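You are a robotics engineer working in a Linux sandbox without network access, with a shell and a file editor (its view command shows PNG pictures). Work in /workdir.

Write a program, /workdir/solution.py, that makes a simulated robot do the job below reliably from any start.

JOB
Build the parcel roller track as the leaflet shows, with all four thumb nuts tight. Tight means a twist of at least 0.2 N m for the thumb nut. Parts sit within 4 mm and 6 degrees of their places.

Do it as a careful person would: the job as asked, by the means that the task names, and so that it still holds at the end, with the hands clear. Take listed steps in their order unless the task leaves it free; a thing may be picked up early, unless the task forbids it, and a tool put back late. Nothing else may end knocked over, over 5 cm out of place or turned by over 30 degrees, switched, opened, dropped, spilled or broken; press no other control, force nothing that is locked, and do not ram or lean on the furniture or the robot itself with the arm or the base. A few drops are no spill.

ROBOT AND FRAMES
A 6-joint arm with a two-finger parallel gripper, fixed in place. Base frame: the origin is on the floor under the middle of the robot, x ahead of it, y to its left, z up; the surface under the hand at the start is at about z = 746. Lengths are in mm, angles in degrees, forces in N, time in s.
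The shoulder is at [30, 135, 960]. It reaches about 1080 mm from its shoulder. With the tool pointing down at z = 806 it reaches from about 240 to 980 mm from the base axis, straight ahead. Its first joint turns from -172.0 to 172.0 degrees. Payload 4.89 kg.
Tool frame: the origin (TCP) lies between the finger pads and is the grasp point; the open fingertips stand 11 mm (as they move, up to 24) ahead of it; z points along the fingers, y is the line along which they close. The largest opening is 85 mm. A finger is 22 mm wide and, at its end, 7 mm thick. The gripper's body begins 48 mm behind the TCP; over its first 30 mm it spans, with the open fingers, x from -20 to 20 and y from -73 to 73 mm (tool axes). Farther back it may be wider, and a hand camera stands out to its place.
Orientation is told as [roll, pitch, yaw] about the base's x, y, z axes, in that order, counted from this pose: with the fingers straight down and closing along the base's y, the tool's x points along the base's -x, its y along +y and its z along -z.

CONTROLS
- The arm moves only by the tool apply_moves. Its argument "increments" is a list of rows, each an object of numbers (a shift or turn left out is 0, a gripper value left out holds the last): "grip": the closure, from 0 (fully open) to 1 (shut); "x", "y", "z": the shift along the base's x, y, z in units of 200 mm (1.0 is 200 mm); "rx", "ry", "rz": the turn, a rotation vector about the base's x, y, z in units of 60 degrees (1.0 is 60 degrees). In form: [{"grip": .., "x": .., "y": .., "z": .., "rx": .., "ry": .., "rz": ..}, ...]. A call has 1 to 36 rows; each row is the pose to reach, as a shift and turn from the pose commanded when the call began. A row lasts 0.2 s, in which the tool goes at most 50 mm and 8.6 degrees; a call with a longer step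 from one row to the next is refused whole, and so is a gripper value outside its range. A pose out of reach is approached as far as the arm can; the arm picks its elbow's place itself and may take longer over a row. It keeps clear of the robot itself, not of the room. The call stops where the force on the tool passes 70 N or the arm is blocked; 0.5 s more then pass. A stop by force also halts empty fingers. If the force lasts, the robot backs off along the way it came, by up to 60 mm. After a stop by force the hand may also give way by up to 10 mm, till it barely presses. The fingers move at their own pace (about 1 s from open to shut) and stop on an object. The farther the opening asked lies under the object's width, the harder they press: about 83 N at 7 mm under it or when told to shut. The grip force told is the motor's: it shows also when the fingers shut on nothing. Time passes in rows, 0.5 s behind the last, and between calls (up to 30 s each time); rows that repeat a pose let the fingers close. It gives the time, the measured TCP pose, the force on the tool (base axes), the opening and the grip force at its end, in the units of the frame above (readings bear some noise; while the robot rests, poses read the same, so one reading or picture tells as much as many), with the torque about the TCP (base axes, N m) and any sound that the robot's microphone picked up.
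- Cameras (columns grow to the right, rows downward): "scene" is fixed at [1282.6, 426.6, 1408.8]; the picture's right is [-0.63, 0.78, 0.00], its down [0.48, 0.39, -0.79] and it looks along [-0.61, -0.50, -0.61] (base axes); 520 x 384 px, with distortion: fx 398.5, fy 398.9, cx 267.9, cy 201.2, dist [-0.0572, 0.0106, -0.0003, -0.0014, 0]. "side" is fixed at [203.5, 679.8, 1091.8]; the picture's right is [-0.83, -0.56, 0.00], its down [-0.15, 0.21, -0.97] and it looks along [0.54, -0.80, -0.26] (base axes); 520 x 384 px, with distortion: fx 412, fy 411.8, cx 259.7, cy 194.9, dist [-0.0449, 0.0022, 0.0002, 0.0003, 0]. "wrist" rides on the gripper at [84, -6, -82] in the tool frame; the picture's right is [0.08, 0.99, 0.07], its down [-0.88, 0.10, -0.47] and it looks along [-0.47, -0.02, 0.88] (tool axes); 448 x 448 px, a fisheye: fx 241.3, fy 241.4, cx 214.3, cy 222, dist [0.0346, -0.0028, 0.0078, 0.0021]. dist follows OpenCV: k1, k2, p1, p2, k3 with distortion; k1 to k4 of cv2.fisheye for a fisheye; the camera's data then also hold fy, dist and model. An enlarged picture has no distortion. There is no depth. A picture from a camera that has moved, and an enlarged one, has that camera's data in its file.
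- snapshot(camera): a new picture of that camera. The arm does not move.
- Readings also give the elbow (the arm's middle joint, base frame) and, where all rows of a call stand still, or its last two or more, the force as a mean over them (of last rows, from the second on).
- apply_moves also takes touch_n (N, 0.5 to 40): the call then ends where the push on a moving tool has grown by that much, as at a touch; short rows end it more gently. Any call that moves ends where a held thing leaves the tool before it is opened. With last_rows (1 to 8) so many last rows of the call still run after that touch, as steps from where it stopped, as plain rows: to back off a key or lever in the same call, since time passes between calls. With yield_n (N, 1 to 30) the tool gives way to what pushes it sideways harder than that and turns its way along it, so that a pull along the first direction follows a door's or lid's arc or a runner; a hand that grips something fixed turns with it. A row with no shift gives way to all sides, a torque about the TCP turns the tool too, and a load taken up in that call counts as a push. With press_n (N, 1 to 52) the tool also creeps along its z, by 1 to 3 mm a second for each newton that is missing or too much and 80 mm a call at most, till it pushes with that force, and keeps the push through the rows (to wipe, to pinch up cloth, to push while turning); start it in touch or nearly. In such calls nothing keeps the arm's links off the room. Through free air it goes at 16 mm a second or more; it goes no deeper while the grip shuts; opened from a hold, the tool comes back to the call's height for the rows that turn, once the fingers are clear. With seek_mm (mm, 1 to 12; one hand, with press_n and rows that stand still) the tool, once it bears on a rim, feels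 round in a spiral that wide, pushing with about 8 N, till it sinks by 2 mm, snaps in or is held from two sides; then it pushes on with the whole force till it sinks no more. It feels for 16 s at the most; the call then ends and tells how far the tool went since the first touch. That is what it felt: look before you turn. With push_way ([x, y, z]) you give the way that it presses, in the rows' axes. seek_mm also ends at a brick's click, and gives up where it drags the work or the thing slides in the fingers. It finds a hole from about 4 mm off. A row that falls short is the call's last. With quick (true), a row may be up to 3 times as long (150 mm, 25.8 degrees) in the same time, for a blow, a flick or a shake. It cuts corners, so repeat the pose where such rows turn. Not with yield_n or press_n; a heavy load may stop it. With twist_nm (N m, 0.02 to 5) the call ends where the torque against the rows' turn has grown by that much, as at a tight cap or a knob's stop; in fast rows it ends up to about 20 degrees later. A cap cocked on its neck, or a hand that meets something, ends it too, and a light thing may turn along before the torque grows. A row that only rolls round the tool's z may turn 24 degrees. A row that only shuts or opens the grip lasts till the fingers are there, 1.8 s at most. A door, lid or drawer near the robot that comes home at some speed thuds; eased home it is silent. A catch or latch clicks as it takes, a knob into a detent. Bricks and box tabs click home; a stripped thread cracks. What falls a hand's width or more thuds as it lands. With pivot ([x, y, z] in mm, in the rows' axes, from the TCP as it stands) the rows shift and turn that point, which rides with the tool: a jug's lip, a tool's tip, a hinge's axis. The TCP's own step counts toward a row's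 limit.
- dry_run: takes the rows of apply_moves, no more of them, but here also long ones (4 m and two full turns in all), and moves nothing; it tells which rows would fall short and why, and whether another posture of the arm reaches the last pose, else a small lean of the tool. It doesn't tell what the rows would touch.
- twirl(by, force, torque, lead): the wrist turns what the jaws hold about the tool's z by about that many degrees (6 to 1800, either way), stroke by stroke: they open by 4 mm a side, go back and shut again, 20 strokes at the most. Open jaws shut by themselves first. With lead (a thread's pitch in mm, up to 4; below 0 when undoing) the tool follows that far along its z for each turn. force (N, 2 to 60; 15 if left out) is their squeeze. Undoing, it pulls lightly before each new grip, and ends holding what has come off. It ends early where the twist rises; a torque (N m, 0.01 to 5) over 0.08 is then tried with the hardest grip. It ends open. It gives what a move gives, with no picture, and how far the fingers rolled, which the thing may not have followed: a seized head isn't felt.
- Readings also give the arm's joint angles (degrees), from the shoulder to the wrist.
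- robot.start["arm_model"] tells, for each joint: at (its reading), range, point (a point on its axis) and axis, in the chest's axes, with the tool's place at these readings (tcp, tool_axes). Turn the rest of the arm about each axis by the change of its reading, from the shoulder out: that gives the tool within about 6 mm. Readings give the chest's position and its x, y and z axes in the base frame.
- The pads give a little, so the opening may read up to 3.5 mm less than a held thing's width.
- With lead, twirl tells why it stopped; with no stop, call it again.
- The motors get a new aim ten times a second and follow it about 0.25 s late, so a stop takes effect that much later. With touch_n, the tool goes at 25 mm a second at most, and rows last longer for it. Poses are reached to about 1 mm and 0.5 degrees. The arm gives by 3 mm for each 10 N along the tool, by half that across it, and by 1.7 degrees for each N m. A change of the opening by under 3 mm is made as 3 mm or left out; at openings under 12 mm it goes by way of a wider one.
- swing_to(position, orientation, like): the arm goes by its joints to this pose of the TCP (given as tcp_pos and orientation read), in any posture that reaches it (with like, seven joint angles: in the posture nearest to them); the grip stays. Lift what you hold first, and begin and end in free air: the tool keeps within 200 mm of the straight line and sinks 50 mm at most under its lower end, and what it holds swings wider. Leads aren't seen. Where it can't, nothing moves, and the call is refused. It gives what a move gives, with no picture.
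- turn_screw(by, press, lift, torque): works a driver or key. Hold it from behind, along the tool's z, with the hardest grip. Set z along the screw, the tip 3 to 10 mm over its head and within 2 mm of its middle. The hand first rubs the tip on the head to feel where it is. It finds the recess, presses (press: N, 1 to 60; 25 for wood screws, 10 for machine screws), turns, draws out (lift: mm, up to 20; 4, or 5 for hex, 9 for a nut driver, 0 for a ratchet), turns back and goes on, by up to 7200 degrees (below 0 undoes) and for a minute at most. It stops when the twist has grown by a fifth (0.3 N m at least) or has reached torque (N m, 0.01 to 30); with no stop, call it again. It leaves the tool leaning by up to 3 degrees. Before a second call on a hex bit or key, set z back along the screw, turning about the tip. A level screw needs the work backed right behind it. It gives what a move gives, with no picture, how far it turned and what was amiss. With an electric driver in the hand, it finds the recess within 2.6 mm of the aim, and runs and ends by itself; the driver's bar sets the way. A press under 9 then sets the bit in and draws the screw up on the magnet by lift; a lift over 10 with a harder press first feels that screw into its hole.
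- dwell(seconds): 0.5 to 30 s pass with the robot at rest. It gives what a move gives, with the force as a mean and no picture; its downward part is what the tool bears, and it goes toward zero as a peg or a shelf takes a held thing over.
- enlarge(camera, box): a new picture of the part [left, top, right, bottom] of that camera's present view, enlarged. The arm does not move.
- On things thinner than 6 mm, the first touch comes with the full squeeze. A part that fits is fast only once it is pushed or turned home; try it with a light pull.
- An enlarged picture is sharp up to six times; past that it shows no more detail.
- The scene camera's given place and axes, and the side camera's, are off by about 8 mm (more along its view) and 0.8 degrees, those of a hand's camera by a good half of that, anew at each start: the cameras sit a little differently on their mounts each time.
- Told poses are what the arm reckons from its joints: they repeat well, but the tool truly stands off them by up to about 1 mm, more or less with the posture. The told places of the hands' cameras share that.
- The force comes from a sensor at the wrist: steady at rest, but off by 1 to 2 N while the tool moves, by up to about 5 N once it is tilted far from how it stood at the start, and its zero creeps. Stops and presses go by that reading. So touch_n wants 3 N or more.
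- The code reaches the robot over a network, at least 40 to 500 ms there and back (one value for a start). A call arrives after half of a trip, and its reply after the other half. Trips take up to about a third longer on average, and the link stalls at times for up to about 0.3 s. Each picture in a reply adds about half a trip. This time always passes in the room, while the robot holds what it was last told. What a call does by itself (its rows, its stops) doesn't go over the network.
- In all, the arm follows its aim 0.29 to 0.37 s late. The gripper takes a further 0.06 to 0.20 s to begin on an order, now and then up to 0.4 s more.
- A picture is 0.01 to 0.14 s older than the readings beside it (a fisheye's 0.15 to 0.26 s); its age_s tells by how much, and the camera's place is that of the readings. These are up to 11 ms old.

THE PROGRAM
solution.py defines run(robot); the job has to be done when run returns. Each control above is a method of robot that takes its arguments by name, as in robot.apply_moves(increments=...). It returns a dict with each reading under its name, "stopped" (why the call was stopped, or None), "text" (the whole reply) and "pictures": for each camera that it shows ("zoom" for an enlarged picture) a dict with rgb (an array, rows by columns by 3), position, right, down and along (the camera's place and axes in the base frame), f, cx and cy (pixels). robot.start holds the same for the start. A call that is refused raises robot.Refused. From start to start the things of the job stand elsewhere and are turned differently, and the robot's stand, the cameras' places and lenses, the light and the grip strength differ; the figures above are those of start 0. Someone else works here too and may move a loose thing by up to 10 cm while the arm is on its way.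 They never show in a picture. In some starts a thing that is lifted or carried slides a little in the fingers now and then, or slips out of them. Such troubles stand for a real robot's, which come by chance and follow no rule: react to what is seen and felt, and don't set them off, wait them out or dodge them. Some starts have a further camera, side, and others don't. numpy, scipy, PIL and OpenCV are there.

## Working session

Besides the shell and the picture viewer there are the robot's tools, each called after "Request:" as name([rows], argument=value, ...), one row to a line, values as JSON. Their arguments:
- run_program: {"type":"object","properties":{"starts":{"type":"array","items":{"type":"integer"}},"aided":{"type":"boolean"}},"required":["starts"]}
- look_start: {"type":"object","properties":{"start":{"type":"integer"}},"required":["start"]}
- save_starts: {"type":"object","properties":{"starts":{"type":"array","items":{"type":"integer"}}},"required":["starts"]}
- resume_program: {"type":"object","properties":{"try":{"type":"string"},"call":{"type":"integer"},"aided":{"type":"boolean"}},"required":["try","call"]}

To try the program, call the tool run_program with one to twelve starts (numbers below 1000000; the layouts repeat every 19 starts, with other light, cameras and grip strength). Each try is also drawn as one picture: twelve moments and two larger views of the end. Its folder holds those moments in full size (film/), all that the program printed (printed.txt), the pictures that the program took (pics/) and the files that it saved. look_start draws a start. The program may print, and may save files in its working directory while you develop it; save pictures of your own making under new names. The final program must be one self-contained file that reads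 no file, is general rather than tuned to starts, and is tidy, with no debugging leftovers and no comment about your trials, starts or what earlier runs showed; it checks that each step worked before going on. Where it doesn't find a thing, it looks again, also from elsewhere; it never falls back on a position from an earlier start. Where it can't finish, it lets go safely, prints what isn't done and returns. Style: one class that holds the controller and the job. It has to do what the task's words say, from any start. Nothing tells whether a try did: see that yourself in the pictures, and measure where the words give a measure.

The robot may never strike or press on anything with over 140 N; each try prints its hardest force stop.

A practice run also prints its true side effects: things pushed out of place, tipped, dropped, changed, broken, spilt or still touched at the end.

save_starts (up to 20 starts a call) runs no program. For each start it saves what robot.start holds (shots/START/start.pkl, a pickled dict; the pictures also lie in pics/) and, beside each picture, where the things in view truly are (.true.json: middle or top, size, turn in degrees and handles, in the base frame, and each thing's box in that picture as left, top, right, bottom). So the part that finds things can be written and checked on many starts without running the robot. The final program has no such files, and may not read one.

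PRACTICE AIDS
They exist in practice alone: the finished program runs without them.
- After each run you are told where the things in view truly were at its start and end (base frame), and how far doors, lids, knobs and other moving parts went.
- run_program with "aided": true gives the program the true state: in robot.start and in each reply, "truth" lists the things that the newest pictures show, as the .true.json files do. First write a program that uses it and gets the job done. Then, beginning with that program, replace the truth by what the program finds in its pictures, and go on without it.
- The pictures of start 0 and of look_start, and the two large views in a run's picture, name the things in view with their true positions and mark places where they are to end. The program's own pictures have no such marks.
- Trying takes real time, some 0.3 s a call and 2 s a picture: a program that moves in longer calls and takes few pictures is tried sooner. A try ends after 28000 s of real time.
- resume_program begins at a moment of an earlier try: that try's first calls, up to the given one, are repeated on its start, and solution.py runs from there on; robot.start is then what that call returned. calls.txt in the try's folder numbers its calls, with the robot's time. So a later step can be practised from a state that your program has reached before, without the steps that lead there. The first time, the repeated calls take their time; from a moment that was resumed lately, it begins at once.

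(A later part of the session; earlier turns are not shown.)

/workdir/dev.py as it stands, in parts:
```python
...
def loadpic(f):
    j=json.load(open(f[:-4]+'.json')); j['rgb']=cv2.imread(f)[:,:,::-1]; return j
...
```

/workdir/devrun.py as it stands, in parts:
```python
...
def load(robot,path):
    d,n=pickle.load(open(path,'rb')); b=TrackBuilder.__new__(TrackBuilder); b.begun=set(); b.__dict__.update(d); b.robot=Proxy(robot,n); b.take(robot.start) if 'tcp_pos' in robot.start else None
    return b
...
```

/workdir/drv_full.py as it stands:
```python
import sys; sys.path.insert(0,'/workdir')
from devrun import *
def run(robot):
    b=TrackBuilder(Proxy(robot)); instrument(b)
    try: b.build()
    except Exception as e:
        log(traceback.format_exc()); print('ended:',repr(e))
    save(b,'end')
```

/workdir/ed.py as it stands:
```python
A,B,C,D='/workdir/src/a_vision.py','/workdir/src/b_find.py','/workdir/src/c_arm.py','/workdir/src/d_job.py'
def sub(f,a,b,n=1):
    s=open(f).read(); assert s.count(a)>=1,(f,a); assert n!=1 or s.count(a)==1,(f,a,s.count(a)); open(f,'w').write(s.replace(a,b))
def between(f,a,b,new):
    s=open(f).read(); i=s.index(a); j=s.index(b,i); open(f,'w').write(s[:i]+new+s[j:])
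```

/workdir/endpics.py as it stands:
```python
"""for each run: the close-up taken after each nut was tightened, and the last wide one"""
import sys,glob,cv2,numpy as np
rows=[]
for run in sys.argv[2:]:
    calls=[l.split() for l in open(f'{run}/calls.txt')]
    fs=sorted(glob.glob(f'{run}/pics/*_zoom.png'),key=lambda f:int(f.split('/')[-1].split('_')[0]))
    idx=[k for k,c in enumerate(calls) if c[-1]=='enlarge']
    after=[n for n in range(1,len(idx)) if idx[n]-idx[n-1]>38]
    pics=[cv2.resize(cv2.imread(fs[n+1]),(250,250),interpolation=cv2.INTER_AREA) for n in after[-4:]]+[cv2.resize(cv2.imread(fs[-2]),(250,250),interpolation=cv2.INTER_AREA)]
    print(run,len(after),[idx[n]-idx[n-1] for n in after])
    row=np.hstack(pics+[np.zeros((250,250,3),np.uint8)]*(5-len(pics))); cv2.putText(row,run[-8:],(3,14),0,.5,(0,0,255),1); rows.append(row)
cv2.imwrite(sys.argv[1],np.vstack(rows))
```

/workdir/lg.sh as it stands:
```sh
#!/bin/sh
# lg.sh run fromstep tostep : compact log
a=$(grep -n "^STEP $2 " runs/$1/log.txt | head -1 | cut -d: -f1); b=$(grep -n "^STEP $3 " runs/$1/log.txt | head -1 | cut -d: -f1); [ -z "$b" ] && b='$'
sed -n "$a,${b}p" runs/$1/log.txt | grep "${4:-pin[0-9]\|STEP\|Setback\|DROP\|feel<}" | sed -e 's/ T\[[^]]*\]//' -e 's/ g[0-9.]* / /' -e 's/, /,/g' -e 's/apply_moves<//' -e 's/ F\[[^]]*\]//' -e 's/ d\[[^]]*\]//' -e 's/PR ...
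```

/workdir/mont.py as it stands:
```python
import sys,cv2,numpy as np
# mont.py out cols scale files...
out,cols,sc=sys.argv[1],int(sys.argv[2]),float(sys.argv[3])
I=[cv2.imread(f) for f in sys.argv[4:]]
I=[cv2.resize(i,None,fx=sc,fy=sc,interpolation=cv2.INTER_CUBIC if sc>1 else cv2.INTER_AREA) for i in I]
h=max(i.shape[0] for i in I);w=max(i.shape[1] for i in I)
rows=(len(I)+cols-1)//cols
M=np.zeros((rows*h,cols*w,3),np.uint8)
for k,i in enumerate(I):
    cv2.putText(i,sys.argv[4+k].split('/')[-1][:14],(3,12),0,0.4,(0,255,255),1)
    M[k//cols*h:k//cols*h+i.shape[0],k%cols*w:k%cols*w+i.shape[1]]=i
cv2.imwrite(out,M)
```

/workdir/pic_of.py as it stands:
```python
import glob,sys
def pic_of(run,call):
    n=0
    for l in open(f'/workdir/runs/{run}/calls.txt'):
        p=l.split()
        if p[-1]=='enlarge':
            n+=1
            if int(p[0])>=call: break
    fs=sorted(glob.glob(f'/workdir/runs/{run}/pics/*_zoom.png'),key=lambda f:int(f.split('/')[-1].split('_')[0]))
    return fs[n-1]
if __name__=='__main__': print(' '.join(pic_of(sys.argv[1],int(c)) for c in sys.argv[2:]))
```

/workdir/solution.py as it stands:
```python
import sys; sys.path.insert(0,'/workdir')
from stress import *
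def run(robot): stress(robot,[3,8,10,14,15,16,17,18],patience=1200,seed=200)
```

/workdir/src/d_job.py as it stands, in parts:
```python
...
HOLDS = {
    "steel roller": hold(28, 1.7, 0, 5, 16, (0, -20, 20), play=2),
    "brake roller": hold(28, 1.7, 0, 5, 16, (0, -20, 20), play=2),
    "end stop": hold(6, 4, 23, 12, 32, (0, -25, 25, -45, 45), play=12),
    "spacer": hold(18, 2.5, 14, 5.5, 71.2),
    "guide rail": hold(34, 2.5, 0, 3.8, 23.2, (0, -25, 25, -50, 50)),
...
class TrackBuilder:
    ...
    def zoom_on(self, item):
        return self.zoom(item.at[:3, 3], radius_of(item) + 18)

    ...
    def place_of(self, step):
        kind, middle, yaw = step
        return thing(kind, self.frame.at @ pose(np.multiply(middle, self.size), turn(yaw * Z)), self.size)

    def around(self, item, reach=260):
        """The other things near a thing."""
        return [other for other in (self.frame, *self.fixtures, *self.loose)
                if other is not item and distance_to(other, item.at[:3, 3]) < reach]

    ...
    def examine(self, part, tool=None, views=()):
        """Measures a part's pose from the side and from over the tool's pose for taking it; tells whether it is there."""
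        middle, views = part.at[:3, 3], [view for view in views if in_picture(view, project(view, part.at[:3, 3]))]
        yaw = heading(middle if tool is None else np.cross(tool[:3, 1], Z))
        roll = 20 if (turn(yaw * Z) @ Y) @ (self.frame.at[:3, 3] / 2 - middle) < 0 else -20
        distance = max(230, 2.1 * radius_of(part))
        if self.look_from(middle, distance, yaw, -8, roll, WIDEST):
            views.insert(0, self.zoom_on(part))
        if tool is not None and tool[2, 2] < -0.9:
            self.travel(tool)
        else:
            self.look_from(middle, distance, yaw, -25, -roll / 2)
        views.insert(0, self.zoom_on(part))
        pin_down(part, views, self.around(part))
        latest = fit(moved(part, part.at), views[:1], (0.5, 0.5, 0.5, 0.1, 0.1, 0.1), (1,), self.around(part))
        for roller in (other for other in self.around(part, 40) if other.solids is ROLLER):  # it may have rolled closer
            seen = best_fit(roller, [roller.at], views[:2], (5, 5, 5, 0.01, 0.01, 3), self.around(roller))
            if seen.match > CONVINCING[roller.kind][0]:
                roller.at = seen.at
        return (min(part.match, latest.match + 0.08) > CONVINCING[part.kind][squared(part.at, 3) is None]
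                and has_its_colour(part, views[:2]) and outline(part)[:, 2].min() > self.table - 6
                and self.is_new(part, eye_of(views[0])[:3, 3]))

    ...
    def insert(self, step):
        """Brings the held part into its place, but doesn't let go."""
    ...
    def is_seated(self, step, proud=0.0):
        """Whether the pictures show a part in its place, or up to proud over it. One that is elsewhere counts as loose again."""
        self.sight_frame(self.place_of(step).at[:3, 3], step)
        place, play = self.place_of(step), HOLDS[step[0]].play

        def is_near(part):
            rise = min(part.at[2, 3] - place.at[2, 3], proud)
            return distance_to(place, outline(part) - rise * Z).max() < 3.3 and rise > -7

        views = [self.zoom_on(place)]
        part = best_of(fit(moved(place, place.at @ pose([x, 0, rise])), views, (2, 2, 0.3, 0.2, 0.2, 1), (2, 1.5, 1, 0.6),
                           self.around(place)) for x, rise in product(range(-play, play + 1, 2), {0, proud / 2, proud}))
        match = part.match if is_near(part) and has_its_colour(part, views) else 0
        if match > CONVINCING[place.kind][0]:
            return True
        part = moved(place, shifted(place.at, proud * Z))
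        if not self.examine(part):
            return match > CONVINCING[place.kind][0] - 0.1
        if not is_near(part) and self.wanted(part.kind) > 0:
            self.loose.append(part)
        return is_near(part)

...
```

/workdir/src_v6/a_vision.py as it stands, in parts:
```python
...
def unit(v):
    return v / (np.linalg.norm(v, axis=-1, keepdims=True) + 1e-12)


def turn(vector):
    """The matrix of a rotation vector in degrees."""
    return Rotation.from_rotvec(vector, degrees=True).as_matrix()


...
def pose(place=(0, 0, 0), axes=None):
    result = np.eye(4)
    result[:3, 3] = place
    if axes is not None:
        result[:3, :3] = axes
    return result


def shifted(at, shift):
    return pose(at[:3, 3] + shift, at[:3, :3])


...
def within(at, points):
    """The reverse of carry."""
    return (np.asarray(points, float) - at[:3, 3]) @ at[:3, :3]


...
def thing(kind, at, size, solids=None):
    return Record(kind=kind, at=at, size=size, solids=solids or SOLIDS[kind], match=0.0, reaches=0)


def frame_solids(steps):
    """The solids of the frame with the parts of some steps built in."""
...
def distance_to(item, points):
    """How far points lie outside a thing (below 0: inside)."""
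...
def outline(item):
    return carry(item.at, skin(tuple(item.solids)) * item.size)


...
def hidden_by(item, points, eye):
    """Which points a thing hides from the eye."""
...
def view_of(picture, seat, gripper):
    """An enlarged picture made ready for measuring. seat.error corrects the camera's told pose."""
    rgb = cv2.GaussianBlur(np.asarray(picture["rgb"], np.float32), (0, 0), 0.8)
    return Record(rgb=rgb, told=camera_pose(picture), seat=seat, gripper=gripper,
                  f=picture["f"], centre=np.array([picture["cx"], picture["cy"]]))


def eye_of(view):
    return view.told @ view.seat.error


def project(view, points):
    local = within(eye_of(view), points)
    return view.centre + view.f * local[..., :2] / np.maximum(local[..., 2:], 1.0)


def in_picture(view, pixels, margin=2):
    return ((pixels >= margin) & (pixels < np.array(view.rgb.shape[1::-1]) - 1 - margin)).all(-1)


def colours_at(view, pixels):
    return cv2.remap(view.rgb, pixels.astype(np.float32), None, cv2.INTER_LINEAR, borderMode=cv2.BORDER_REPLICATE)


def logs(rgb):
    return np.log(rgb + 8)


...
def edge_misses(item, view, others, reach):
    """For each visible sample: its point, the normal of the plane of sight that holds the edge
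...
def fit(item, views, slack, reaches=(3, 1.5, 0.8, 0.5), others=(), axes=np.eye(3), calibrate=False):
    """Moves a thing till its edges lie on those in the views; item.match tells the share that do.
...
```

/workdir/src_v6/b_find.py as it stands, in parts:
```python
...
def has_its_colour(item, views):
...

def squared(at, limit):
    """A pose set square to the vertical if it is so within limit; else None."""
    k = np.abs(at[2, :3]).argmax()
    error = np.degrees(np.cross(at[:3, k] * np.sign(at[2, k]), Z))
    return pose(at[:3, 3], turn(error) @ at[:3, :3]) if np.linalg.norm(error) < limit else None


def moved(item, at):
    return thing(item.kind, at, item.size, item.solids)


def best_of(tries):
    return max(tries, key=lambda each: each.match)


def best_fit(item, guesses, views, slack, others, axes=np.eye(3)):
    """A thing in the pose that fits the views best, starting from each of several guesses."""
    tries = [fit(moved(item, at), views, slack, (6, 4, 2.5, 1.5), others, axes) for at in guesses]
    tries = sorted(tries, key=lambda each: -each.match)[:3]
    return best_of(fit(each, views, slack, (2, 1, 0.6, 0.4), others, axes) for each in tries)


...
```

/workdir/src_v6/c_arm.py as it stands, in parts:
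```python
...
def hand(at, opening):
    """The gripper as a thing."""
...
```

View /workdir/runs/030_start15/film.png

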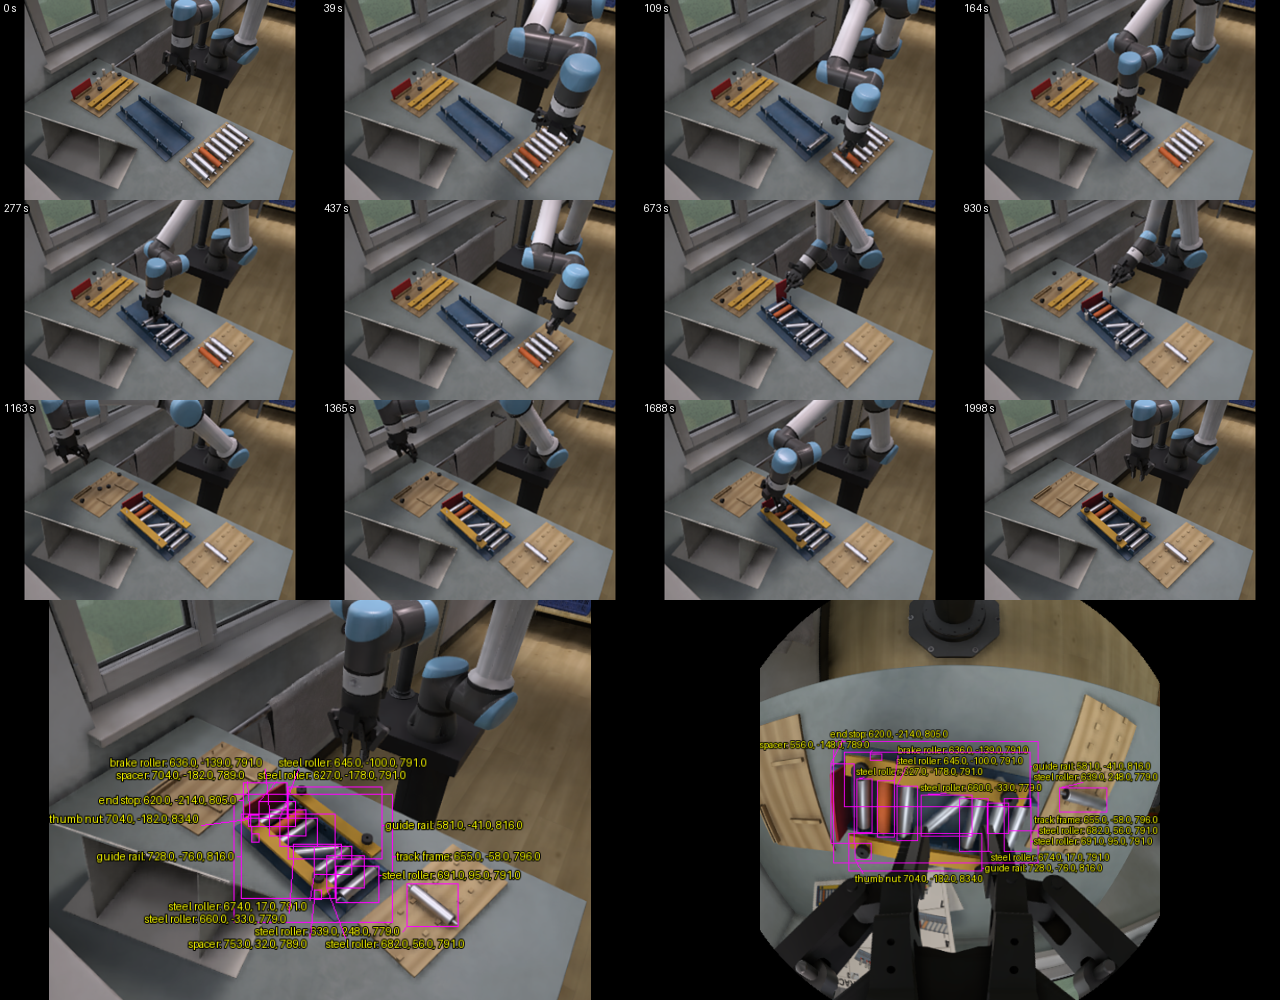

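```bash
cd /workdir && cat > t47.py <<'E'
import re,glob,collections
import numpy as np
D=collections.defaultdict(list)
for run in sorted(glob.glob('runs/02[4-7]_*')+glob.glob('runs/03*')):
    try: L=open(run+'/log.txt').read().split('\n')
    except: continue
    last=''
    for i,l in enumerate(L):
        if 'let_go' in l: last='placed'
        elif 'look_over' in l: last='over'
        elif 'tighten' in l: last='tight'
        m=re.match(r'\s+of:is_seated(\d+) (.*) m([\d.]+) ',l)
        if m:
            pin=''
            for k in L[i+1:i+12]:
                if k.startswith('STEP') or 'fetch' in k or 'SCAN' in k: break
                p=re.match(r'\s+pin\d+ .* m([\d.]+) .* d(\[.*?\])',k)
                if p: pin=p[1]+p[2]; break
            D[m[2]].append((float(m[3]),last,run[5:],m[1],pin))
for k,v in D.items():
    v.sort(); ms=np.array([x[0] for x in v if x[1]!='over'])
    print('==',k,len(v),'placed pct',np.percentile(ms,[0,2,10,50]))
    print('   ','; '.join(f"{x[0]} {x[1][0]} {x[2].replace('_start','/')}#{x[3]} {x[4].replace(' ','')}" for x in v if 0.38<x[0]<0.72))
E
python t47.py
```

```text
== steel roller 252 placed pct [0.27   0.3102 0.56   0.7   ]Traceback (most recent call last):
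  File "/workdir/t47.py", line 23, in <module>
    print('   ','; '.join(f"{x[0]} {x[1][0]} {x[2].replace('_start','/')}#{x[3]} {x[4].replace(' ','')}" for x in v if 0.38<x[0]<0.72))
                ~~~~~~~~~^^^^^^^^^^^^^^^^^^^^^^^^^^^^^^^^^^^^^^^^^^^^^^^^^^^^^^^^^^^^^^^^^^^^^^^^^^^^^^^^^^^^^^^^^^^^^^^^^^^^^^^^^^^^^
  File "/workdir/t47.py", line 23, in <genexpr>
    print('   ','; '.join(f"{x[0]} {x[1][0]} {x[2].replace('_start','/')}#{x[3]} {x[4].replace(' ','')}" for x in v if 0.38<x[0]<0.72))
                                    ~~~~^^^
IndexError: string index out of range
```

```bash
cd /workdir && python mont.py pics/m.png 2 0.8 runs/030_start15/ov/041.jpg runs/030_start15/ov/061.jpg
```

```text
(no output)
```

View /workdir/pics/m.png

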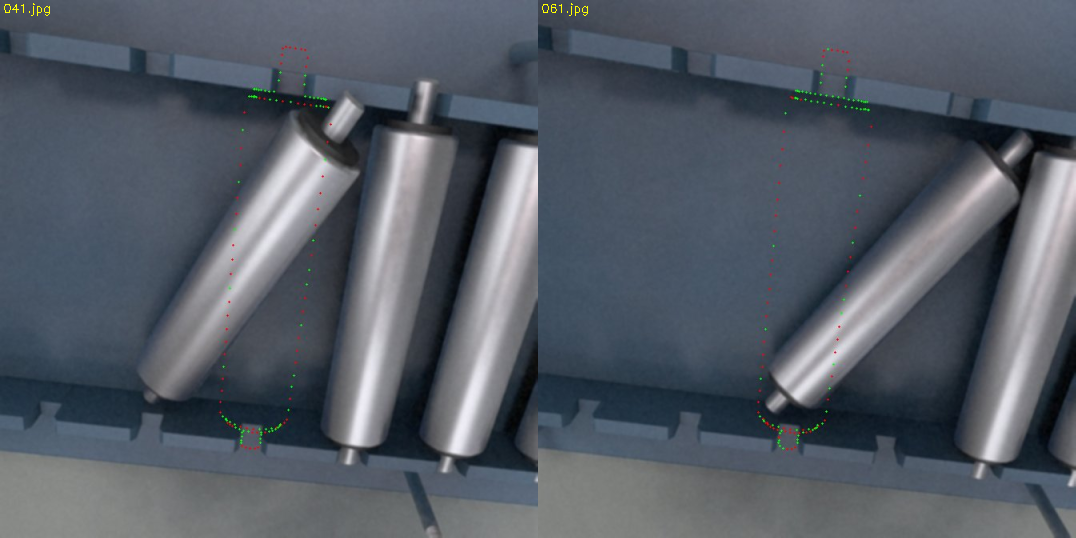

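```bash
cd /workdir && sed -i "s/last=''/last='?'/" t47.py && python t47.py | cut -c1-2500; sed -n 30,60p dev.py; cat held.py | head -40; ls runs/030_start15 | head -50 | tr '\n' ' '
```

```text
== steel roller 252 placed pct [0.27   0.3102 0.56   0.7   ]
    0.4 ? 026/13#17 0.39[-10.21,1.34,-7.58]; 0.46 p 025/55#118 0.67[0.01,0.37,-0.13]; 0.46 p 025/55#122 0.63[-0.26,0.46,0.08]; 0.47 p 025/54#117 0.65[-0.15,-0.1,0.08]; 0.47 p 026/13#73 0.51[-0.8,8.12,-3.96]; 0.5 p 025/55#128 0.71[0.44,0.55,-0.14]; 0.51 p 024/43#119 0.71[-0.29,0.58,-0.01]; 0.51 p 030/15#61 0.55[1.79,-12.68,-24.52]; 0.53 p 025/50#113 0.72[-0.23,-0.13,0.14]; 0.53 p 025/54#123 0.64[1.16,0.04,0.15]; 0.54 p 025/54#127 0.71[0.88,-0.2,-0.04]; 0.55 p 030/15#41 ; 0.56 p 024/43#117 ; 0.56 p 025/54#121 ; 0.57 p 025/55#126 ; 0.57 p 027/17#57 ; 0.57 p 030/2#74 ; 0.58 p 024/42#113 ; 0.58 p 024/43#115 ; 0.58 p 025/54#131 ; 0.59 p 025/50#119 ; 0.59 p 025/53#113 ; 0.59 p 025/53#117 ; 0.59 p 025/55#26 ; 0.6 p 025/50#117 ; 0.6 p 025/50#121 ; 0.6 p 025/50#123 ; 0.6 p 025/52#116 ; 0.6 p 025/52#120 ; 0.6 p 025/53#119 ; 0.6 p 025/54#41 ; 0.6 p 030/2#80 ; 0.61 p 024/43#125 ; 0.61 p 024/46#116 ; 0.61 p 025/50#25 ; 0.61 p 025/52#114 ; 0.61 p 025/55#132 ; 0.61 p 030/12#28 ; 0.61 p 030/2#32 ; 0.62 p 024/46#120 ; 0.62 p 025/50#31 ; 0.62 p 025/53#121 ; 0.62 p 025/53#26 ; 0.62 p 025/54#27 ; 0.63 p 024/42#109 ; 0.63 p 024/43#123 ; 0.63 p 025/50#45 ; 0.63 p 025/53#115 ; 0.63 p 025/53#33 ; 0.63 p 025/53#54 ; 0.63 p 025/55#50 ; 0.63 p 026/13#62 ; 0.63 p 030/12#56 ; 0.64 p 024/42#115 ; 0.64 p 024/43#113 ; 0.64 p 024/46#114 ; 0.64 p 024/46#118 ; 0.64 p 025/51#172 ; 0.64 p 025/53#40 ; 0.64 p 025/54#54 ; 0.64 p 025/55#44 ; 0.64 p 026/13#55 ; 0.64 p 027/17#41 ; 0.65 p 024/43#56 ; 0.65 p 025/52#118 ; 0.65 p 025/52#122 ; 0.65 p 025/52#54 ; 0.65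 p 025/54#115 ; 0.65 p 025/54#133 ; 0.65 p 026/13#69 ; 0.65 p 026/4#44 ; 0.66 p 024/42#117 ; 0.66 p 024/42#39 ; 0.66 p 024/43#41 ; 0.66 p 024/43#50 ; 0.66 p 025/50#111 ; 0.66 p 025/50#37 ; 0.66 p 025/54#34 ; 0.66 p 025/54#48 ; 0.66 p 027/8#34 ; 0.66 p 030/2#40 ; 0.66 p 030/2#68 ; 0.67 p 024/42#111 ; 0.67 p 024/42#46 ; 0.67 p 024/46#40 ; 0.67 p 025/50#51 ; 0.67 p 025/51#174 ; 0.67 p 025/53#47 ; 0.67 p 025/55#116 ; 0.67 p 026/8#38 ; 0.67 p 030/12#64 ; 0.67 p 030/2#87 ; 0.68 p 024/42#121 ; 0.68 p 024/43#127 ; 0.68 p 024/44#37 ; 0.68 p 024/46#26 ; 0.68 p 024/46#33 ; 0.68 p 025/55#134 ; 0.68 p 026/8#26 ; 0.68 p 027/17#49 ; 0.69 p 024/46#122 ; 0.69 p 025/51#170 ; 0.69 p 025/52#47 ; 0.69 p 025/53#111 ; 0.69 p 026/8#98 ; 0.69 p 027/12#59 ; 0.69 p 027/17#33 ; 0.7 p 024/42#32 ; 0.7 p 024/46#112 ; 0.7 p 024/49#105 ; 0.7 p 025/50#125 ; 0.7 p 025/50#72 ; 0.7 p 025/55#19 ; 0.7 p 025/55#32 ; 0.7 p 025/55#38 ; 0.7 p 026/1#65 ; 0.7 p 027/12#28 ; 0.71 p 024/42
== brake roller 37 placed pct [0.3    0.3144 0.706  0.84  ]
    0.45 p 026/13#89 0.48[-6.81,-8.91,3.4]; 0.67 p 025/54#135 
== end stop 94 placed pct [0.1  0.1  0.15 0.31]
    0.44 p 027/8#83 0.37[0.27,-13.22,-14.83]; 0.46 p 027/4#99 0.41[14.08,0.42,-0.82]; 0.47 p 027/4#88 0.33[13.94,1.96,-12.37]; 0.54 p 026/8#175 0.33[1.68,-2.19,-15.04]; 0.7 p 024/42#82 ; 0.7 p 027/4#105 0.74[16.55,0.49,-2.59]
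== spacer 170 placed pct [0.08   0.1338 0.219  0.96  ]
    
== guide rail 93 placed pct [0.06  0.1   0.172 0.5  ]
    0.39 p 026/8#533 0.85[0.43,-0.16,-5.16]; 0.39 p 026/8#545 0.84[0.48,0.21,-5.18]; 0.39 p 026/8#569 0.85[0.58,0.49,-5.37]; 0.39 p 026/8#581 0.86[0.27,0.18,-4.87]; 0.39 p 026/8#653 0.82[0.03,-0.5,-4.9]; 0.4 p 026/8#593 0.83[0.61,-0.41,-4.89]; 0.4 p 026/8#677 0.81[0.49,0.35,-4.77]; 0.4 p 026/8#701 0.79[0.51,0.51,-4.9]; 0.46 p 026/8#541 0.83[0.57,-0.06,-5.04]; 0.46 p 026/8#697 0.83[0.54,-0.13,-5.23]; 0.47 p 026/8#553 0.84[0.23,0.18,-4.79]; 0.47 p 026/8#709 0.82[0.18,-0.95,-4.78]; 0.48 p 026/8#565 0.84[0.39,0.31,-4.75]; 0.48 p 026/8#661 0.83[0.45,-0.1,-4.89]; 0.49 p 026/8#601 0.83[0.06,-0.02,-5.05]; 0.49 p 026/8#673 0.84[0.19,-0.08,-5.19]; 0.5 p 026/8#577 0.83[0.24,0.15,-5.18]; 0.5 p 026/8#625 0.83[-0.01,-0.66,-5.06]; 0.5 p 026/8#637 0.83[0.54,0.2,-5.21]; 0.5 p 026/8#685 0.82[0.01,0.03,-4.67]; 0.51 p 026/8#529 0.82[-0.09,-0.69,-5.02]; 0.51 p 026/8#589 0.82[-0.42,-0.94,-5.07]; 0.52 p 026/8#649 0.85[-0.13,-1.27,-4.74]; 0.53 p 026/8#613 0.85[0.27,0.18,-4.73]
== thumb nut 212 placed pct [0.1  0.15 0.2  0.94]
    0.45 p 026/4#621 0.45[1.52,9.51,-13.84]; 0.48 p 026/13#701 0.54[-6.33,-6.72,-2.77]; 0.55 p 026/13#693 0.54[-5.23,-8.16,3.09]
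    D,mount=pickle.load(open(run+'/data.pkl','rb'))
    return {k:[view_of(loadpic(run+'/'+f),seat,hand(t,o)) for t,o,f in v] for k,v in D.items()}
def case(f):
    part,before,views,others=pickle.load(open(f,'rb'))
    for v in views: v.rgb=cv2.imdecode(v.rgb,1).astype(np.float32)
    return part,before,views,others
"""in-hand cases from logs: (name, part as expected, view, tool)"""
import sys,re; sys.path.insert(0,'/workdir')
from dev import *
from pic_of import pic_of
def held_cases(runs,kinds):
    for run in runs:
        d,_=pickle.load(open(glob.glob(f'/workdir/runs/{run}/state_1[a-z]*.pkl')[0],'rb')); first=False
        for l in open(f'/workdir/runs/{run}/log.txt'):
            m=re.match(r'#(\d+) .* p(\[[^]]*\]) o(\[[^]]*\]).* w([\d.]+)',l)
            if m: call,tool,w=int(m[1]),pose(eval(m[2]),tool_axes(*eval(m[3])[::-1])),float(m[4])
            if 'grip<fetch' in l: first=True
            m=re.match(r'\s+fit:sight_held(\d+) ([a-z ]+) m([\d.]+).* at(\[[^]]*\]) d(\[[^]]*\])',l)
            if m and m[2] in kinds and first:
                first=False
                at=pose(np.array(eval(m[4]))-tool[:3,:3]@eval(m[5]),turn((heading(tool[:3,1])-90)*Z))
                yield f'{run}/{m[1]}',thing(m[2],at,d['size']),view_of(loadpic(pic_of(run,call+1)),d['seat'],hand(tool,w)),tool
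R22=['022_start39','022_start40','022_start41','022_start45','022_start56','019_start0','019_start10','019_start9']
calls.txt cases film film.png log.txt ov pics printed.txt solution.py state_0c.pkl state_10c.pkl state_11c.pkl state_12c.pkl state_13c.pkl state_14c.pkl state_15c.pkl state_16c.pkl state_17c.pkl state_18c.pkl state_1c.pkl state_2c.pkl state_3c.pkl state_4c.pkl state_5c.pkl state_6c.pkl state_7c.pkl state_8c.pkl state_9c.pkl state_end.pkl state_f.pkl state_w.pkl 
```

```bash
cd /workdir && cat > t48.py <<'E'
"""seated / empty notch cases"""
import sys,os; sys.path.insert(0,'/workdir')
from dev import *
from pic_of import pic_of
def cases():
    for run in sorted(glob.glob('runs/02[45]_*')+glob.glob('runs/027_*')+glob.glob('runs/030*')):
        for k,tag in [(k,'c') for k in range(1,8)]+[(k,'c2') for k in (1,3,5)]:
            f=f'{run}/state_{k}{tag}.pkl'
            if not os.path.exists(f): continue
            d,n=pickle.load(open(f,'rb'))
            view=view_of(loadpic(pic_of(run[5:],n)),d['seat'],hand(d['tool'],d['opening']))
            for j in (k-1,k):
                step=d['steps'][j]
                if tag=='c2' and j==k: continue
                if j==6 and k==6: step=d['steps'][7]
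                place=thing('steel roller',d['frame'].at@pose(np.multiply(step[1],d['size']),turn(90*Z)),d['size'])
                there=j<k and not (run.endswith('030_start15') and j in(3,4))
                fr=thing('frame',d['frame'].at,d['size'],frame_solids([s for s in d['done'] if s!=step]))
                yield f'{run[5:]}/{k}{tag}/{j}',there,place,view,[fr]
def gleam(part,view):
    eye=eye_of(view)[:3,3]; ax=part.at[:3,0]; across=unit(np.cross(ax,eye-part.at[:3,3]))
    P=part.at[:3,3]+part.size*(np.linspace(-42,42,8)[:,None,None]*ax+np.arange(-17,17.1,1)[None,:,None]*across)
    px=project(view,P); ok=in_picture(view,px).all(1)&~hidden_by(view.gripper,P.reshape(-1,3),eye).reshape(P.shape[:2]).any(1)
    return logs(colours_at(view,px)).mean(-1)[ok]
if __name__=='__main__':
    R=[]
    for name,there,place,view,others in cases():
        part=best_of(fit(moved(place,place.at@pose([x,0,0])),[view],(2,2,.3,.2,.2,1),(2,1.5,1,.6),others) for x in (-2,0,2))
        P,_,m,g=edge_misses(part,view,others,0.6); mid=np.abs(within(part.at,P)[:,0])<45*part.size
        fl=(np.abs(m[mid])<2.5*np.hypot(.4*g[mid],.12)).mean(); fl2=np.isfinite(m[mid]).mean()
        R.append((name,there,part.match,fl,fl2,has_its_colour(part,[view]),gleam(part,view)))
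    pickle.dump(R,open('t48.pkl','wb'))
    for t in (True,False):
        S=[r for r in R if r[1]==t]; print(t,len(S),'colour ok',np.mean([r[5] for r in S]))
        for i,n in ((2,'match'),(3,'flank'),(4,'flank found')): print('  ',n,np.nanpercentile([r[i] for r in S],[0,2,10,50,90,98,100]))
        print('   gleam',np.percentile([np.min(r[6][:,7:-7].max(1)-r[6][:,[0,1,2,-3,-2,-1]].min(1)) for r in S if len(r[6])],[0,2,10,50,90,98,100]))
E
time python t48.py
```

```text
True 164 colour ok 1.0
   match [0.55 0.57 0.61 0.71 0.8  0.83 0.88]
   flank [0.24 0.38 0.53 0.71 0.97 1.   1.  ]
   flank found [0.41 0.56 0.65 0.85 1.   1.   1.  ]
   gleam [0.83 0.96 1.06 1.3  1.65 1.84 2.49]
False 135 colour ok 0.4666666666666667
   match [0.19 0.22 0.25 0.36 0.5  0.55 0.57]
   flank [0.   0.   0.03 0.15 0.36 0.45 0.59]
   flank found [0.   0.   0.03 0.21 0.59 0.68 0.77]
   gleam [-0.01  0.01  0.03  0.06  0.33  0.77  1.08]
real	0m20.332s
user	0m18.653s
sys	0m0.332s
```

```bash
cd /workdir && cat > t49.py <<'E'
import pickle,numpy as np
np.set_printoptions(precision=2,suppress=True,linewidth=170)
R=[r for r in pickle.load(open('t48.pkl','rb')) if len(r[6])]
F={'streak':lambda G:G[:,6:-6].min(0).max()-G.max(0).min(),
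   'streak in':lambda G:G[:,5:-5].min(0).max()-G[:,3:-3].max(0).min(),
   'streak both':lambda G:G[:,6:-6].min(0).max()-max(G[:,:5].max(0).min(),G[:,-5:].max(0).min()),
   'streak both med':lambda G:G[:,6:-6].min(0).max()-max(np.median(G[:,:3]),np.median(G[:,-3:])),
   'body':lambda G:(np.median(G[:,7:-7],1)-np.maximum(G[:,:4].min(1),G[:,-4:].min(1))).min()}
for n,f in F.items():
    print(n)
    for t in (True,False):
        v=sorted((f(r[6]),r[0]) for r in R if r[1]==t); print('   ',t,np.percentile([x[0] for x in v],[0,2,10,50,90,98,100]),[(round(float(a),2),b) for a,b in (v[:2] if t else v[-3:])])
E
python t49.py
```

```text
streak
    True [0.73 0.85 0.95 1.09 1.44 1.71 2.38] [(0.73, '025_start51/1c/0'), (0.76, '025_start50/7c/6')]
    False [-1.09 -0.92 -0.51 -0.17  0.17  0.58  1.02] [(0.62, '024_start49/7c/7'), (0.81, '025_start51/7c/7'), (1.02, '024_start42/7c/7')]
streak in
    True [0.69 0.76 0.87 1.04 1.26 1.47 1.68] [(0.69, '025_start51/1c/0'), (0.73, '025_start51/7c/6')]
    False [-1.1  -0.96 -0.55 -0.18 -0.03  0.11  0.4 ] [(0.11, '027_start17/7c/7'), (0.21, '025_start51/7c/7'), (0.4, '024_start42/7c/7')]
streak both
    True [0.45 0.56 0.77 0.92 1.14 1.38 1.67] [(0.45, '025_start50/7c/6'), (0.49, '027_start12/7c/6')]
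    False [-1.32 -1.1  -0.67 -0.24 -0.08 -0.02  0.  ] [(-0.02, '030_start4/7c/7'), (-0.01, '030_start12/7c/7'), (0.0, '024_start46/7c/7')]
streak both med
    True [0.54 0.64 0.84 1.05 1.27 1.56 1.87] [(0.54, '025_start50/7c/6'), (0.61, '025_start50/6c/5')]
    False [-0.97 -0.87 -0.54 -0.15 -0.03  0.01  0.08] [(0.02, '030_start4/7c/7'), (0.03, '027_start8/7c/7'), (0.08, '024_start46/7c/7')]
body
    True [0.29 0.38 0.5  0.79 1.08 1.19 1.34] [(0.29, '025_start50/7c/6'), (0.29, '025_start50/6c/5')]
    False [-1.26 -0.47 -0.21 -0.08 -0.02  0.06  0.11] [(0.07, '030_start4/7c/7'), (0.11, '024_start46/7c/7'), (0.11, '027_start8/7c/7')]
```

```bash
cd /workdir && python - <<'E'
from ed import *
sub(B,'''def squared(at, limit):''','''def gleams(roller, view):
    """Whether a bright streak runs all along a steel roller in the dark frame. An empty notch has many of its edges too."""
    eye, axis = eye_of(view)[:3, 3], roller.at[:3, 0]
    across = unit(np.cross(axis, eye - roller.at[:3, 3]))
    grid = np.linspace(-42, 42, 8)[:, None, None] * axis + np.arange(-17, 18)[:, None] * across
    rows = [row for row in roller.at[:3, 3] + roller.size * grid if not hidden_by(view.gripper, row, eye).any()]
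    if not rows:
        return False
    light = logs(colours_at(view, project(view, rows))).mean(-1)
    return light[:, 6:-6].min(0).max() - max(np.median(light[:, :3]), np.median(light[:, -3:])) > 0.3


def squared(at, limit):''')
sub(D,'''        place, play = self.place_of(step), HOLDS[step[0]].play

        def is_near(part):
            rise = min(part.at[2, 3] - place.at[2, 3], proud)
            return distance_to(place, outline(part) - rise * Z).max() < 3.3 and rise > -7

        views = [self.zoom_on(place)]
''','''        place, play = self.place_of(step), HOLDS[step[0]].play
        views = [self.zoom_on(place)]

        def is_near(part):
            rise = min(part.at[2, 3] - place.at[2, 3], proud)
            return (distance_to(place, outline(part) - rise * Z).max() < 3.3 and rise > -7
                    and (part.kind != "steel roller" or gleams(part, views[0])))

''')
E
cat > t50.py <<'E'
from t48 import *
import collections
C=collections.Counter()
for name,there,place,view,others in cases():
    part=best_of(fit(moved(place,place.at@pose([x,0,0])),[view],(2,2,.3,.2,.2,1),(2,1.5,1,.6),others) for x in (-2,0,2))
    C[there,bool(gleams(part,view))]+=1
print(C)
E
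python t50.py; ./lg.sh 030_start2 1 2; ./lg.sh 030_start2 8 9 | head -30; ./lg.sh 030_start2 13 15 | head -30
```

```text
Counter({(True, True): 164, (False, False): 135})
STEP 1 carry_out ('steel roller',(-123.0,0,34),90)
   pin21 steel roller m0.79 sc0.82 at[610.1,453.7,763.8]
the fingers can't get at the steel roller
   pin25 steel roller m0.79 sc0.83 at[571.4,446.1,764.4]
#65 t140 feel<reach_for 12r 5N p[571.4,446.5,784.3] o[0.1,0.0,100.7] w29.2 
#73 t153 feel<insert 6r 4N p[639.0,235.5,804.9] o[0.1,0.1,21.7] w25.5 
#74 t155 feel<insert 4r 5N p[639.3,235.4,794.7] o[0.1,0.0,21.7] w25.5 TOUCH
STEP 2 carry_out ('steel roller',(-81.0,0,34),90)
STEP 8 carry_out ('end stop',(168.0,0,49),90)
   pin105 end stop m0.85 sc0.75 at[882.2,-265.7,783.3]
#274 t549 feel<reach_for 8r 5N p[882.0,-265.8,817.9] o[0.0,-0.1,21.8] w14.1 
DROP 8 row 5 of 9
the end stop has slipped out of the fingers
   pin109 end stop m0.54 sc0.00 at[755.6,-39.4,718.4] a[-5.5,-2.2,0.0]
   pin111 end stop m0.83 sc0.79 at[793.5,-127.1,770.2] a[13.5,4.4,-0.3]
   pin113 end stop m0.83 sc0.79 at[793.5,-127.0,769.9]
the fingers can't get at the end stop
   pin117 end stop m0.32 sc0.00 at[749.6,-19.2,751.3] a[0.9,3.3,1.1]
   pin119 end stop m0.77 sc0.67 at[793.7,-126.8,770.3] a[12.9,4.7,-0.7]
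   pin121 end stop m0.81 sc0.67 at[793.4,-127.0,770.1] a[0.1,-0.4,0.2]
the fingers can't get at the end stop
   pin125 end stop m0.54 sc0.00 at[755.6,-39.6,717.3] a[-5.5,-2.4,0.0]
   pin127 end stop m0.80 sc0.59 at[793.6,-126.7,770.2] a[12.8,3.8,4.8]
   pin129 end stop m0.84 sc0.59 at[793.4,-127.0,769.8] a[0.3,-0.4,0.3]
the fingers can't get at the end stop
   pin133 end stop m0.54 sc0.00 at[755.6,-39.4,718.5] a[-5.5,-2.6,0.1]
   pin135 end stop m0.63 sc0.58 at[794.0,-127.2,775.3] a[7.9,-0.9,4.7]
   pin137 end stop m0.76 sc0.58 at[793.3,-126.9,770.5] a[5.3,4.7,0.7]
the fingers can't get at the end stop
   pin141 end stop m0.45 sc0.00 at[756.1,-38.2,728.9] a[-4.4,-5.0,0.2]
   pin143 end stop m0.78 sc0.58 at[793.7,-126.8,770.4] a[13.2,4.2,4.9]
   pin145 end stop m0.81 sc0.58 at[793.6,-127.1,770.3] a[-0.0,-0.6,0.2]
the fingers can't get at the end stop
   pin149 end stop m0.49 sc0.00 at[757.8,-38.9,716.5] a[-4.4,-4.9,0.2]
   pin151 end stop m0.79 sc0.57 at[793.6,-126.6,770.5] a[13.2,4.4,4.5]
   pin153 end stop m0.77 sc0.57 at[793.1,-127.1,770.3] a[1.6,-0.8,0.3]
the fingers can't get at the end stop
   pin157 end stop m0.00 sc0.00 at[755.1,-35.1,716.5] a[0.1,-0.1,-0.4]
STEP 13 carry_out ('guide rail',(0,80,61),0)
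   pin264 guide rail m0.66 sc0.87 at[744.3,-118.1,764.8]
the guide rail isn't where it was seen
   pin266 guide rail m0.34 sc0.51 at[801.8,-294.2,764.1] a[21.4,12.6,-1.9]
   pin268 guide rail m0.34 sc0.49 at[817.3,-292.0,757.5] a[23.0,9.8,0.7]
   pin270 guide rail m0.66 sc0.39 at[744.4,-118.1,765.0]
   pin272 guide rail m0.45 sc0.35 at[717.3,-126.9,764.3]
   pin274 guide rail m0.47 sc0.40 at[725.0,-124.3,765.0] a[-1.5,-1.0,1.5]
   pin276 guide rail m0.68 sc0.32 at[744.3,-117.9,764.8]
   pin278 guide rail m0.48 sc0.23 at[710.2,-129.4,764.5] a[-1.3,-0.9,-1.3]
   pin280 guide rail m0.75 sc-0.01 at[744.4,-118.0,764.9] a[-1.2,-0.3,1.4]
   pin282 guide rail m0.37 sc0.23 at[717.0,-126.7,764.3]
   pin284 guide rail m0.38 sc0.40 at[821.7,-290.9,750.4] a[15.0,7.4,1.2]
   pin286 guide rail m0.37 sc0.47 at[787.1,-305.0,749.9] a[13.7,6.7,1.3]
   pin288 guide rail m0.40 sc0.33 at[772.3,-109.1,764.7] a[-5.1,-1.4,1.3]
   pin290 guide rail m0.48 sc0.17 at[725.4,-124.6,765.3] a[-5.3,-1.7,1.4]
   pin292 guide rail m0.83 sc0.88 at[762.8,-194.2,765.1]
#1500 t2347 feel<reach_for 12r 5N p[762.9,-194.5,785.1] o[0.1,-0.2,21.7] w36.3 
#1509 t2364 feel<insert 7r 4N p[751.9,156.9,837.4] o[0.0,-0.1,-68.2] w31.4 
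#1510 t2365 feel<insert 5r 5N p[751.7,157.0,830.0] o[0.0,-0.1,-68.1] w31.4 TOUCH
STEP 14 carry_out ('guide rail',(0,-80,61),0)
   pin298 guide rail m0.37 sc0.33 at[823.5,-291.0,748.3] a[14.8,7.8,1.1]
no guide rail is found
   pin300 guide rail m0.47 sc-0.10 at[710.1,-129.2,765.4]
   pin302 guide rail m0.74 sc-0.15 at[744.6,-117.9,765.1] a[-1.0,-0.3,-1.4]
   pin304 guide rail m0.36 sc0.38 at[778.9,-312.7,734.6] a[-18.8,3.4,0.9]
   pin306 guide rail m0.37 sc0.26 at[817.7,-292.4,755.4] a[27.0,11.3,1.3]
   pin308 guide rail m0.28 sc0.24 at[787.7,-308.2,743.2] a[5.1,2.7,0.6]
   pin310 guide rail m0.45 sc-0.03 at[718.1,-126.5,770.5] a[1.7,-3.0,1.4]
   pin312 guide rail m0.27 sc0.43 at[717.2,-103.7,805.8] a[-4.1,-3.2,2.3]
```

```bash
cd /workdir && ./lg.sh 030_start2 0 2 'pin[0-9]\|STEP\|Setback\|examine[0-9]\|scan[0-9]' | head -40; cat t45.py | head -40; cp runs/030_start2/ov/113.jpg pics/m.jpg
```

```text
STEP 0 carry_out ('steel roller',(-165.0,0,34),90)
   fit:scan5 steel roller m0.52 sc0.83 at[577.7,447.2,760.2]
   fit:scan6 steel roller m0.56 sc0.82 at[615.4,454.6,764.5]
   fit:scan7 steel roller m0.50 sc0.81 at[653.5,461.9,761.4]
   fit:scan8 steel roller m0.55 sc0.75 at[726.7,474.8,759.1]
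   fit:scan9 steel roller m0.45 sc0.73 at[691.1,468.8,761.3]
   fit:scan10 brake roller m0.86 sc0.81 at[533.0,438.7,763.5]
   fit:scan11 steel roller m0.61 sc0.77 at[455.2,405.3,761.9]
   fit:scan12 steel roller m0.31 sc0.76 at[499.6,430.7,764.8]
   pin13 steel roller m0.76 sc0.77 at[455.4,407.6,764.8]
   fit:examine14 steel roller m0.84 sc0.00 at[455.3,407.8,764.5]
   best/1:examine15 steel roller m0.48 sc0.00 at[498.0,432.6,764.1]
STEP 1 carry_out ('steel roller',(-123.0,0,34),90)
   pin21 steel roller m0.79 sc0.82 at[610.1,453.7,763.8]
   fit:examine22 steel roller m0.86 sc0.00 at[610.1,453.8,763.8]
   best/1:examine23 steel roller m0.36 sc0.00 at[578.3,447.6,761.2]
   best/1:examine24 steel roller m0.76 sc0.00 at[648.7,461.1,763.8]
the fingers can't get at the steel roller
   pin25 steel roller m0.79 sc0.83 at[571.4,446.1,764.4]
   fit:examine26 steel roller m0.85 sc0.00 at[571.4,446.3,764.3]
   best/1:examine27 brake roller m0.83 sc0.00 at[532.9,438.7,764.2]
STEP 2 carry_out ('steel roller',(-81.0,0,34),90)
import sys; sys.path.insert(0,'/workdir')
from scans import *
def B(run,k):
    b,_=state(run,f'{k}c'); b.far=1 if b.frame.at[:2,1]@b.frame.at[:2,3]>0 else -1; b.bumps=[]; return b
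def show(tag,b,p,k):
    place=b.place_of(b.steps[k]); b.loose=[q for q in b.loose if np.linalg.norm((q.at-p.at)[:2,3])>12]
    for i in range(4):
        t=time.time(); pl=b.plan(p,place); t=time.time()-t
        if pl.cost==np.inf: print(tag,i,'none',round(t,1)); return
        e=pl.end@pl.grasp
        print(tag,i,'cost %.1f'%pl.cost,'w',pl.hold.width,'tilt %.0f roll %.0f -> %.0f'%(angle_between(pl.tool[:3,2],-Z),np.degrees(pl.tool[2,1]),angle_between(e[:3,2],-Z)),'end',within(b.frame.at,pl.end[:3,3]).round(),pl.end[2,:3].round(1),pl.final,round(t,1))
        if pl.final: return
        p=moved(p,pl.end)
b=B('026_start8',5); br=b.loose[2]; br.at=pose([654.5,148.5,781.5],br.at[:3,:3]); p=b.loose[0]; p.at=pose([618.4,158.8,781.7],p.at[:3,:3])
show('mid',b,p,5); b.loose=[br]; show('outer',b,p,5)
b=B('026_start8',12); show('crack',b,thing('spacer',pose([588,-367,b.table+9],turn(-20*Z)@turn(90*Y)),b.size),12)
b=B('026_start4',12); show('leaflet',b,thing('spacer',pose([897,121,749],turn(10*Z)@turn(90*Y)),b.size),12)
b=B('026_start13',12); show('rim',b,thing('spacer',pose([747,44,b.table+17],turn(5*Z)@turn(90*Y)),b.size),12)
b=B('026_start13',18); show('nut',b,thing('thumb nut',pose([552.5,94.1,768],turn(180*X)),b.size),18)
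b=B('026_start4',8); show('stop',b,thing('end stop',pose([739,-11,789.5],turn(30*Z)@ON_SIDE),b.size),8)
for r in ('025_start50','024_start46','025_start52','022_start56','022_start45'):
    b=B(r,8); show(r+' stop',b,thing('end stop',b.frame.at@pose([0,0,51*b.size],turn(40*Z)@ON_SIDE),b.size),8)
    b=B(r,18); show(r+' nut',b,thing('thumb nut',b.frame.at@pose([60,130*b.far,8*b.size],turn(180*X)),b.size),18)
```

View /workdir/pics/m.jpg

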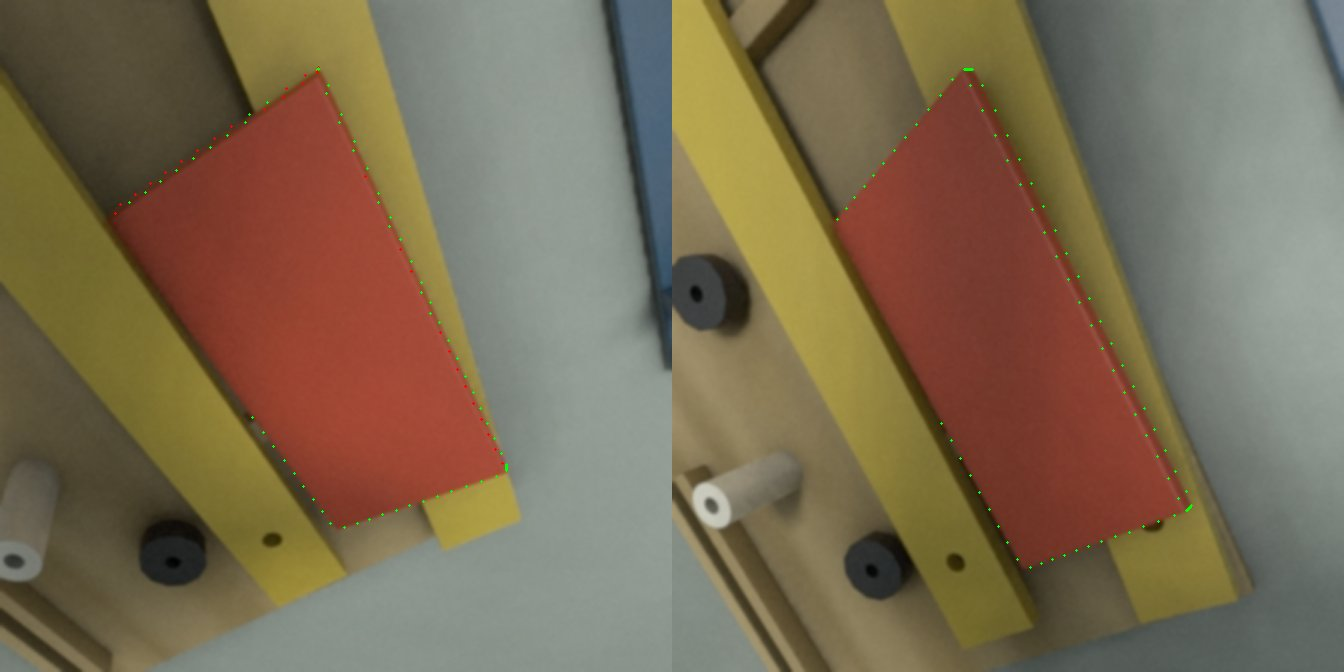

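```bash
cd /workdir && python - <<'E'
from ed import *
sub(D,'''            seen = best_fit(roller, [roller.at], views[:2], (5, 5, 5, 0.01, 0.01, 3), self.around(roller))
''','''            guesses = [shifted(roller.at, aside * np.cross(Z, roller.at[:3, 0])) for aside in (0, -5, 5)]
            seen = best_fit(roller, guesses, views[:2], (5, 5, 5, 0.01, 0.01, 3), self.around(roller))
''')
E
cp drv_full.py solution.py; cat sum3.py
```

```text
"""short account of a run: setbacks, seeks, weak matches, slides"""
import re,sys,collections
for run in sys.argv[1:]:
    ev=[];step='';t=0;last=0
    for n,l in enumerate(open(f'{run}/log.txt'),1):
        if l.startswith('STEP'): step=l.split()[1]
        m=re.match(r'#(\d+) t(\d+)',l)
        if m: t=m[2]
        if 'seek_mm' in l: ev.append(f'{step}:seek')
        if 'extra' in l and 'sound' in l: ev.append(f'{step}:'+l.strip()[6:60])
        if l.startswith('PRINT Setback'): ev.append(f'{step}@{n}:'+l[15:].strip())
        m=re.match(r'\s+([a-z:/_0-9]*?[a-z])(\d+) ([a-z ]+) m([\d.]+).* d(\[.*\]) a(\[.*\])',l)
        if m:
            v=float(m[4])
            if m[1]=='of:sight_held': last=v
            if m[1]=='best/45:sight_held' and v>last+.14: ev.append(f'{step}@{n}:slid{m[2]} {last}>{v} {m[5]}{m[6]}'.replace(', ',','))
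            if m[1]=='pin' and v<.6: ev.append(f'{step}:pin{m[2]}={v}')
            if m[1]=='of:is_seated' and v<.56: ev.append(f'{step}:seat{m[2]}={v}')
            if m[1]=='of:sight_frame' and v<.68: ev.append(f'{step}:frame{m[2]}={v}')
    print(run[5:],f't{t}',' '.join(ev)[:1500])
```

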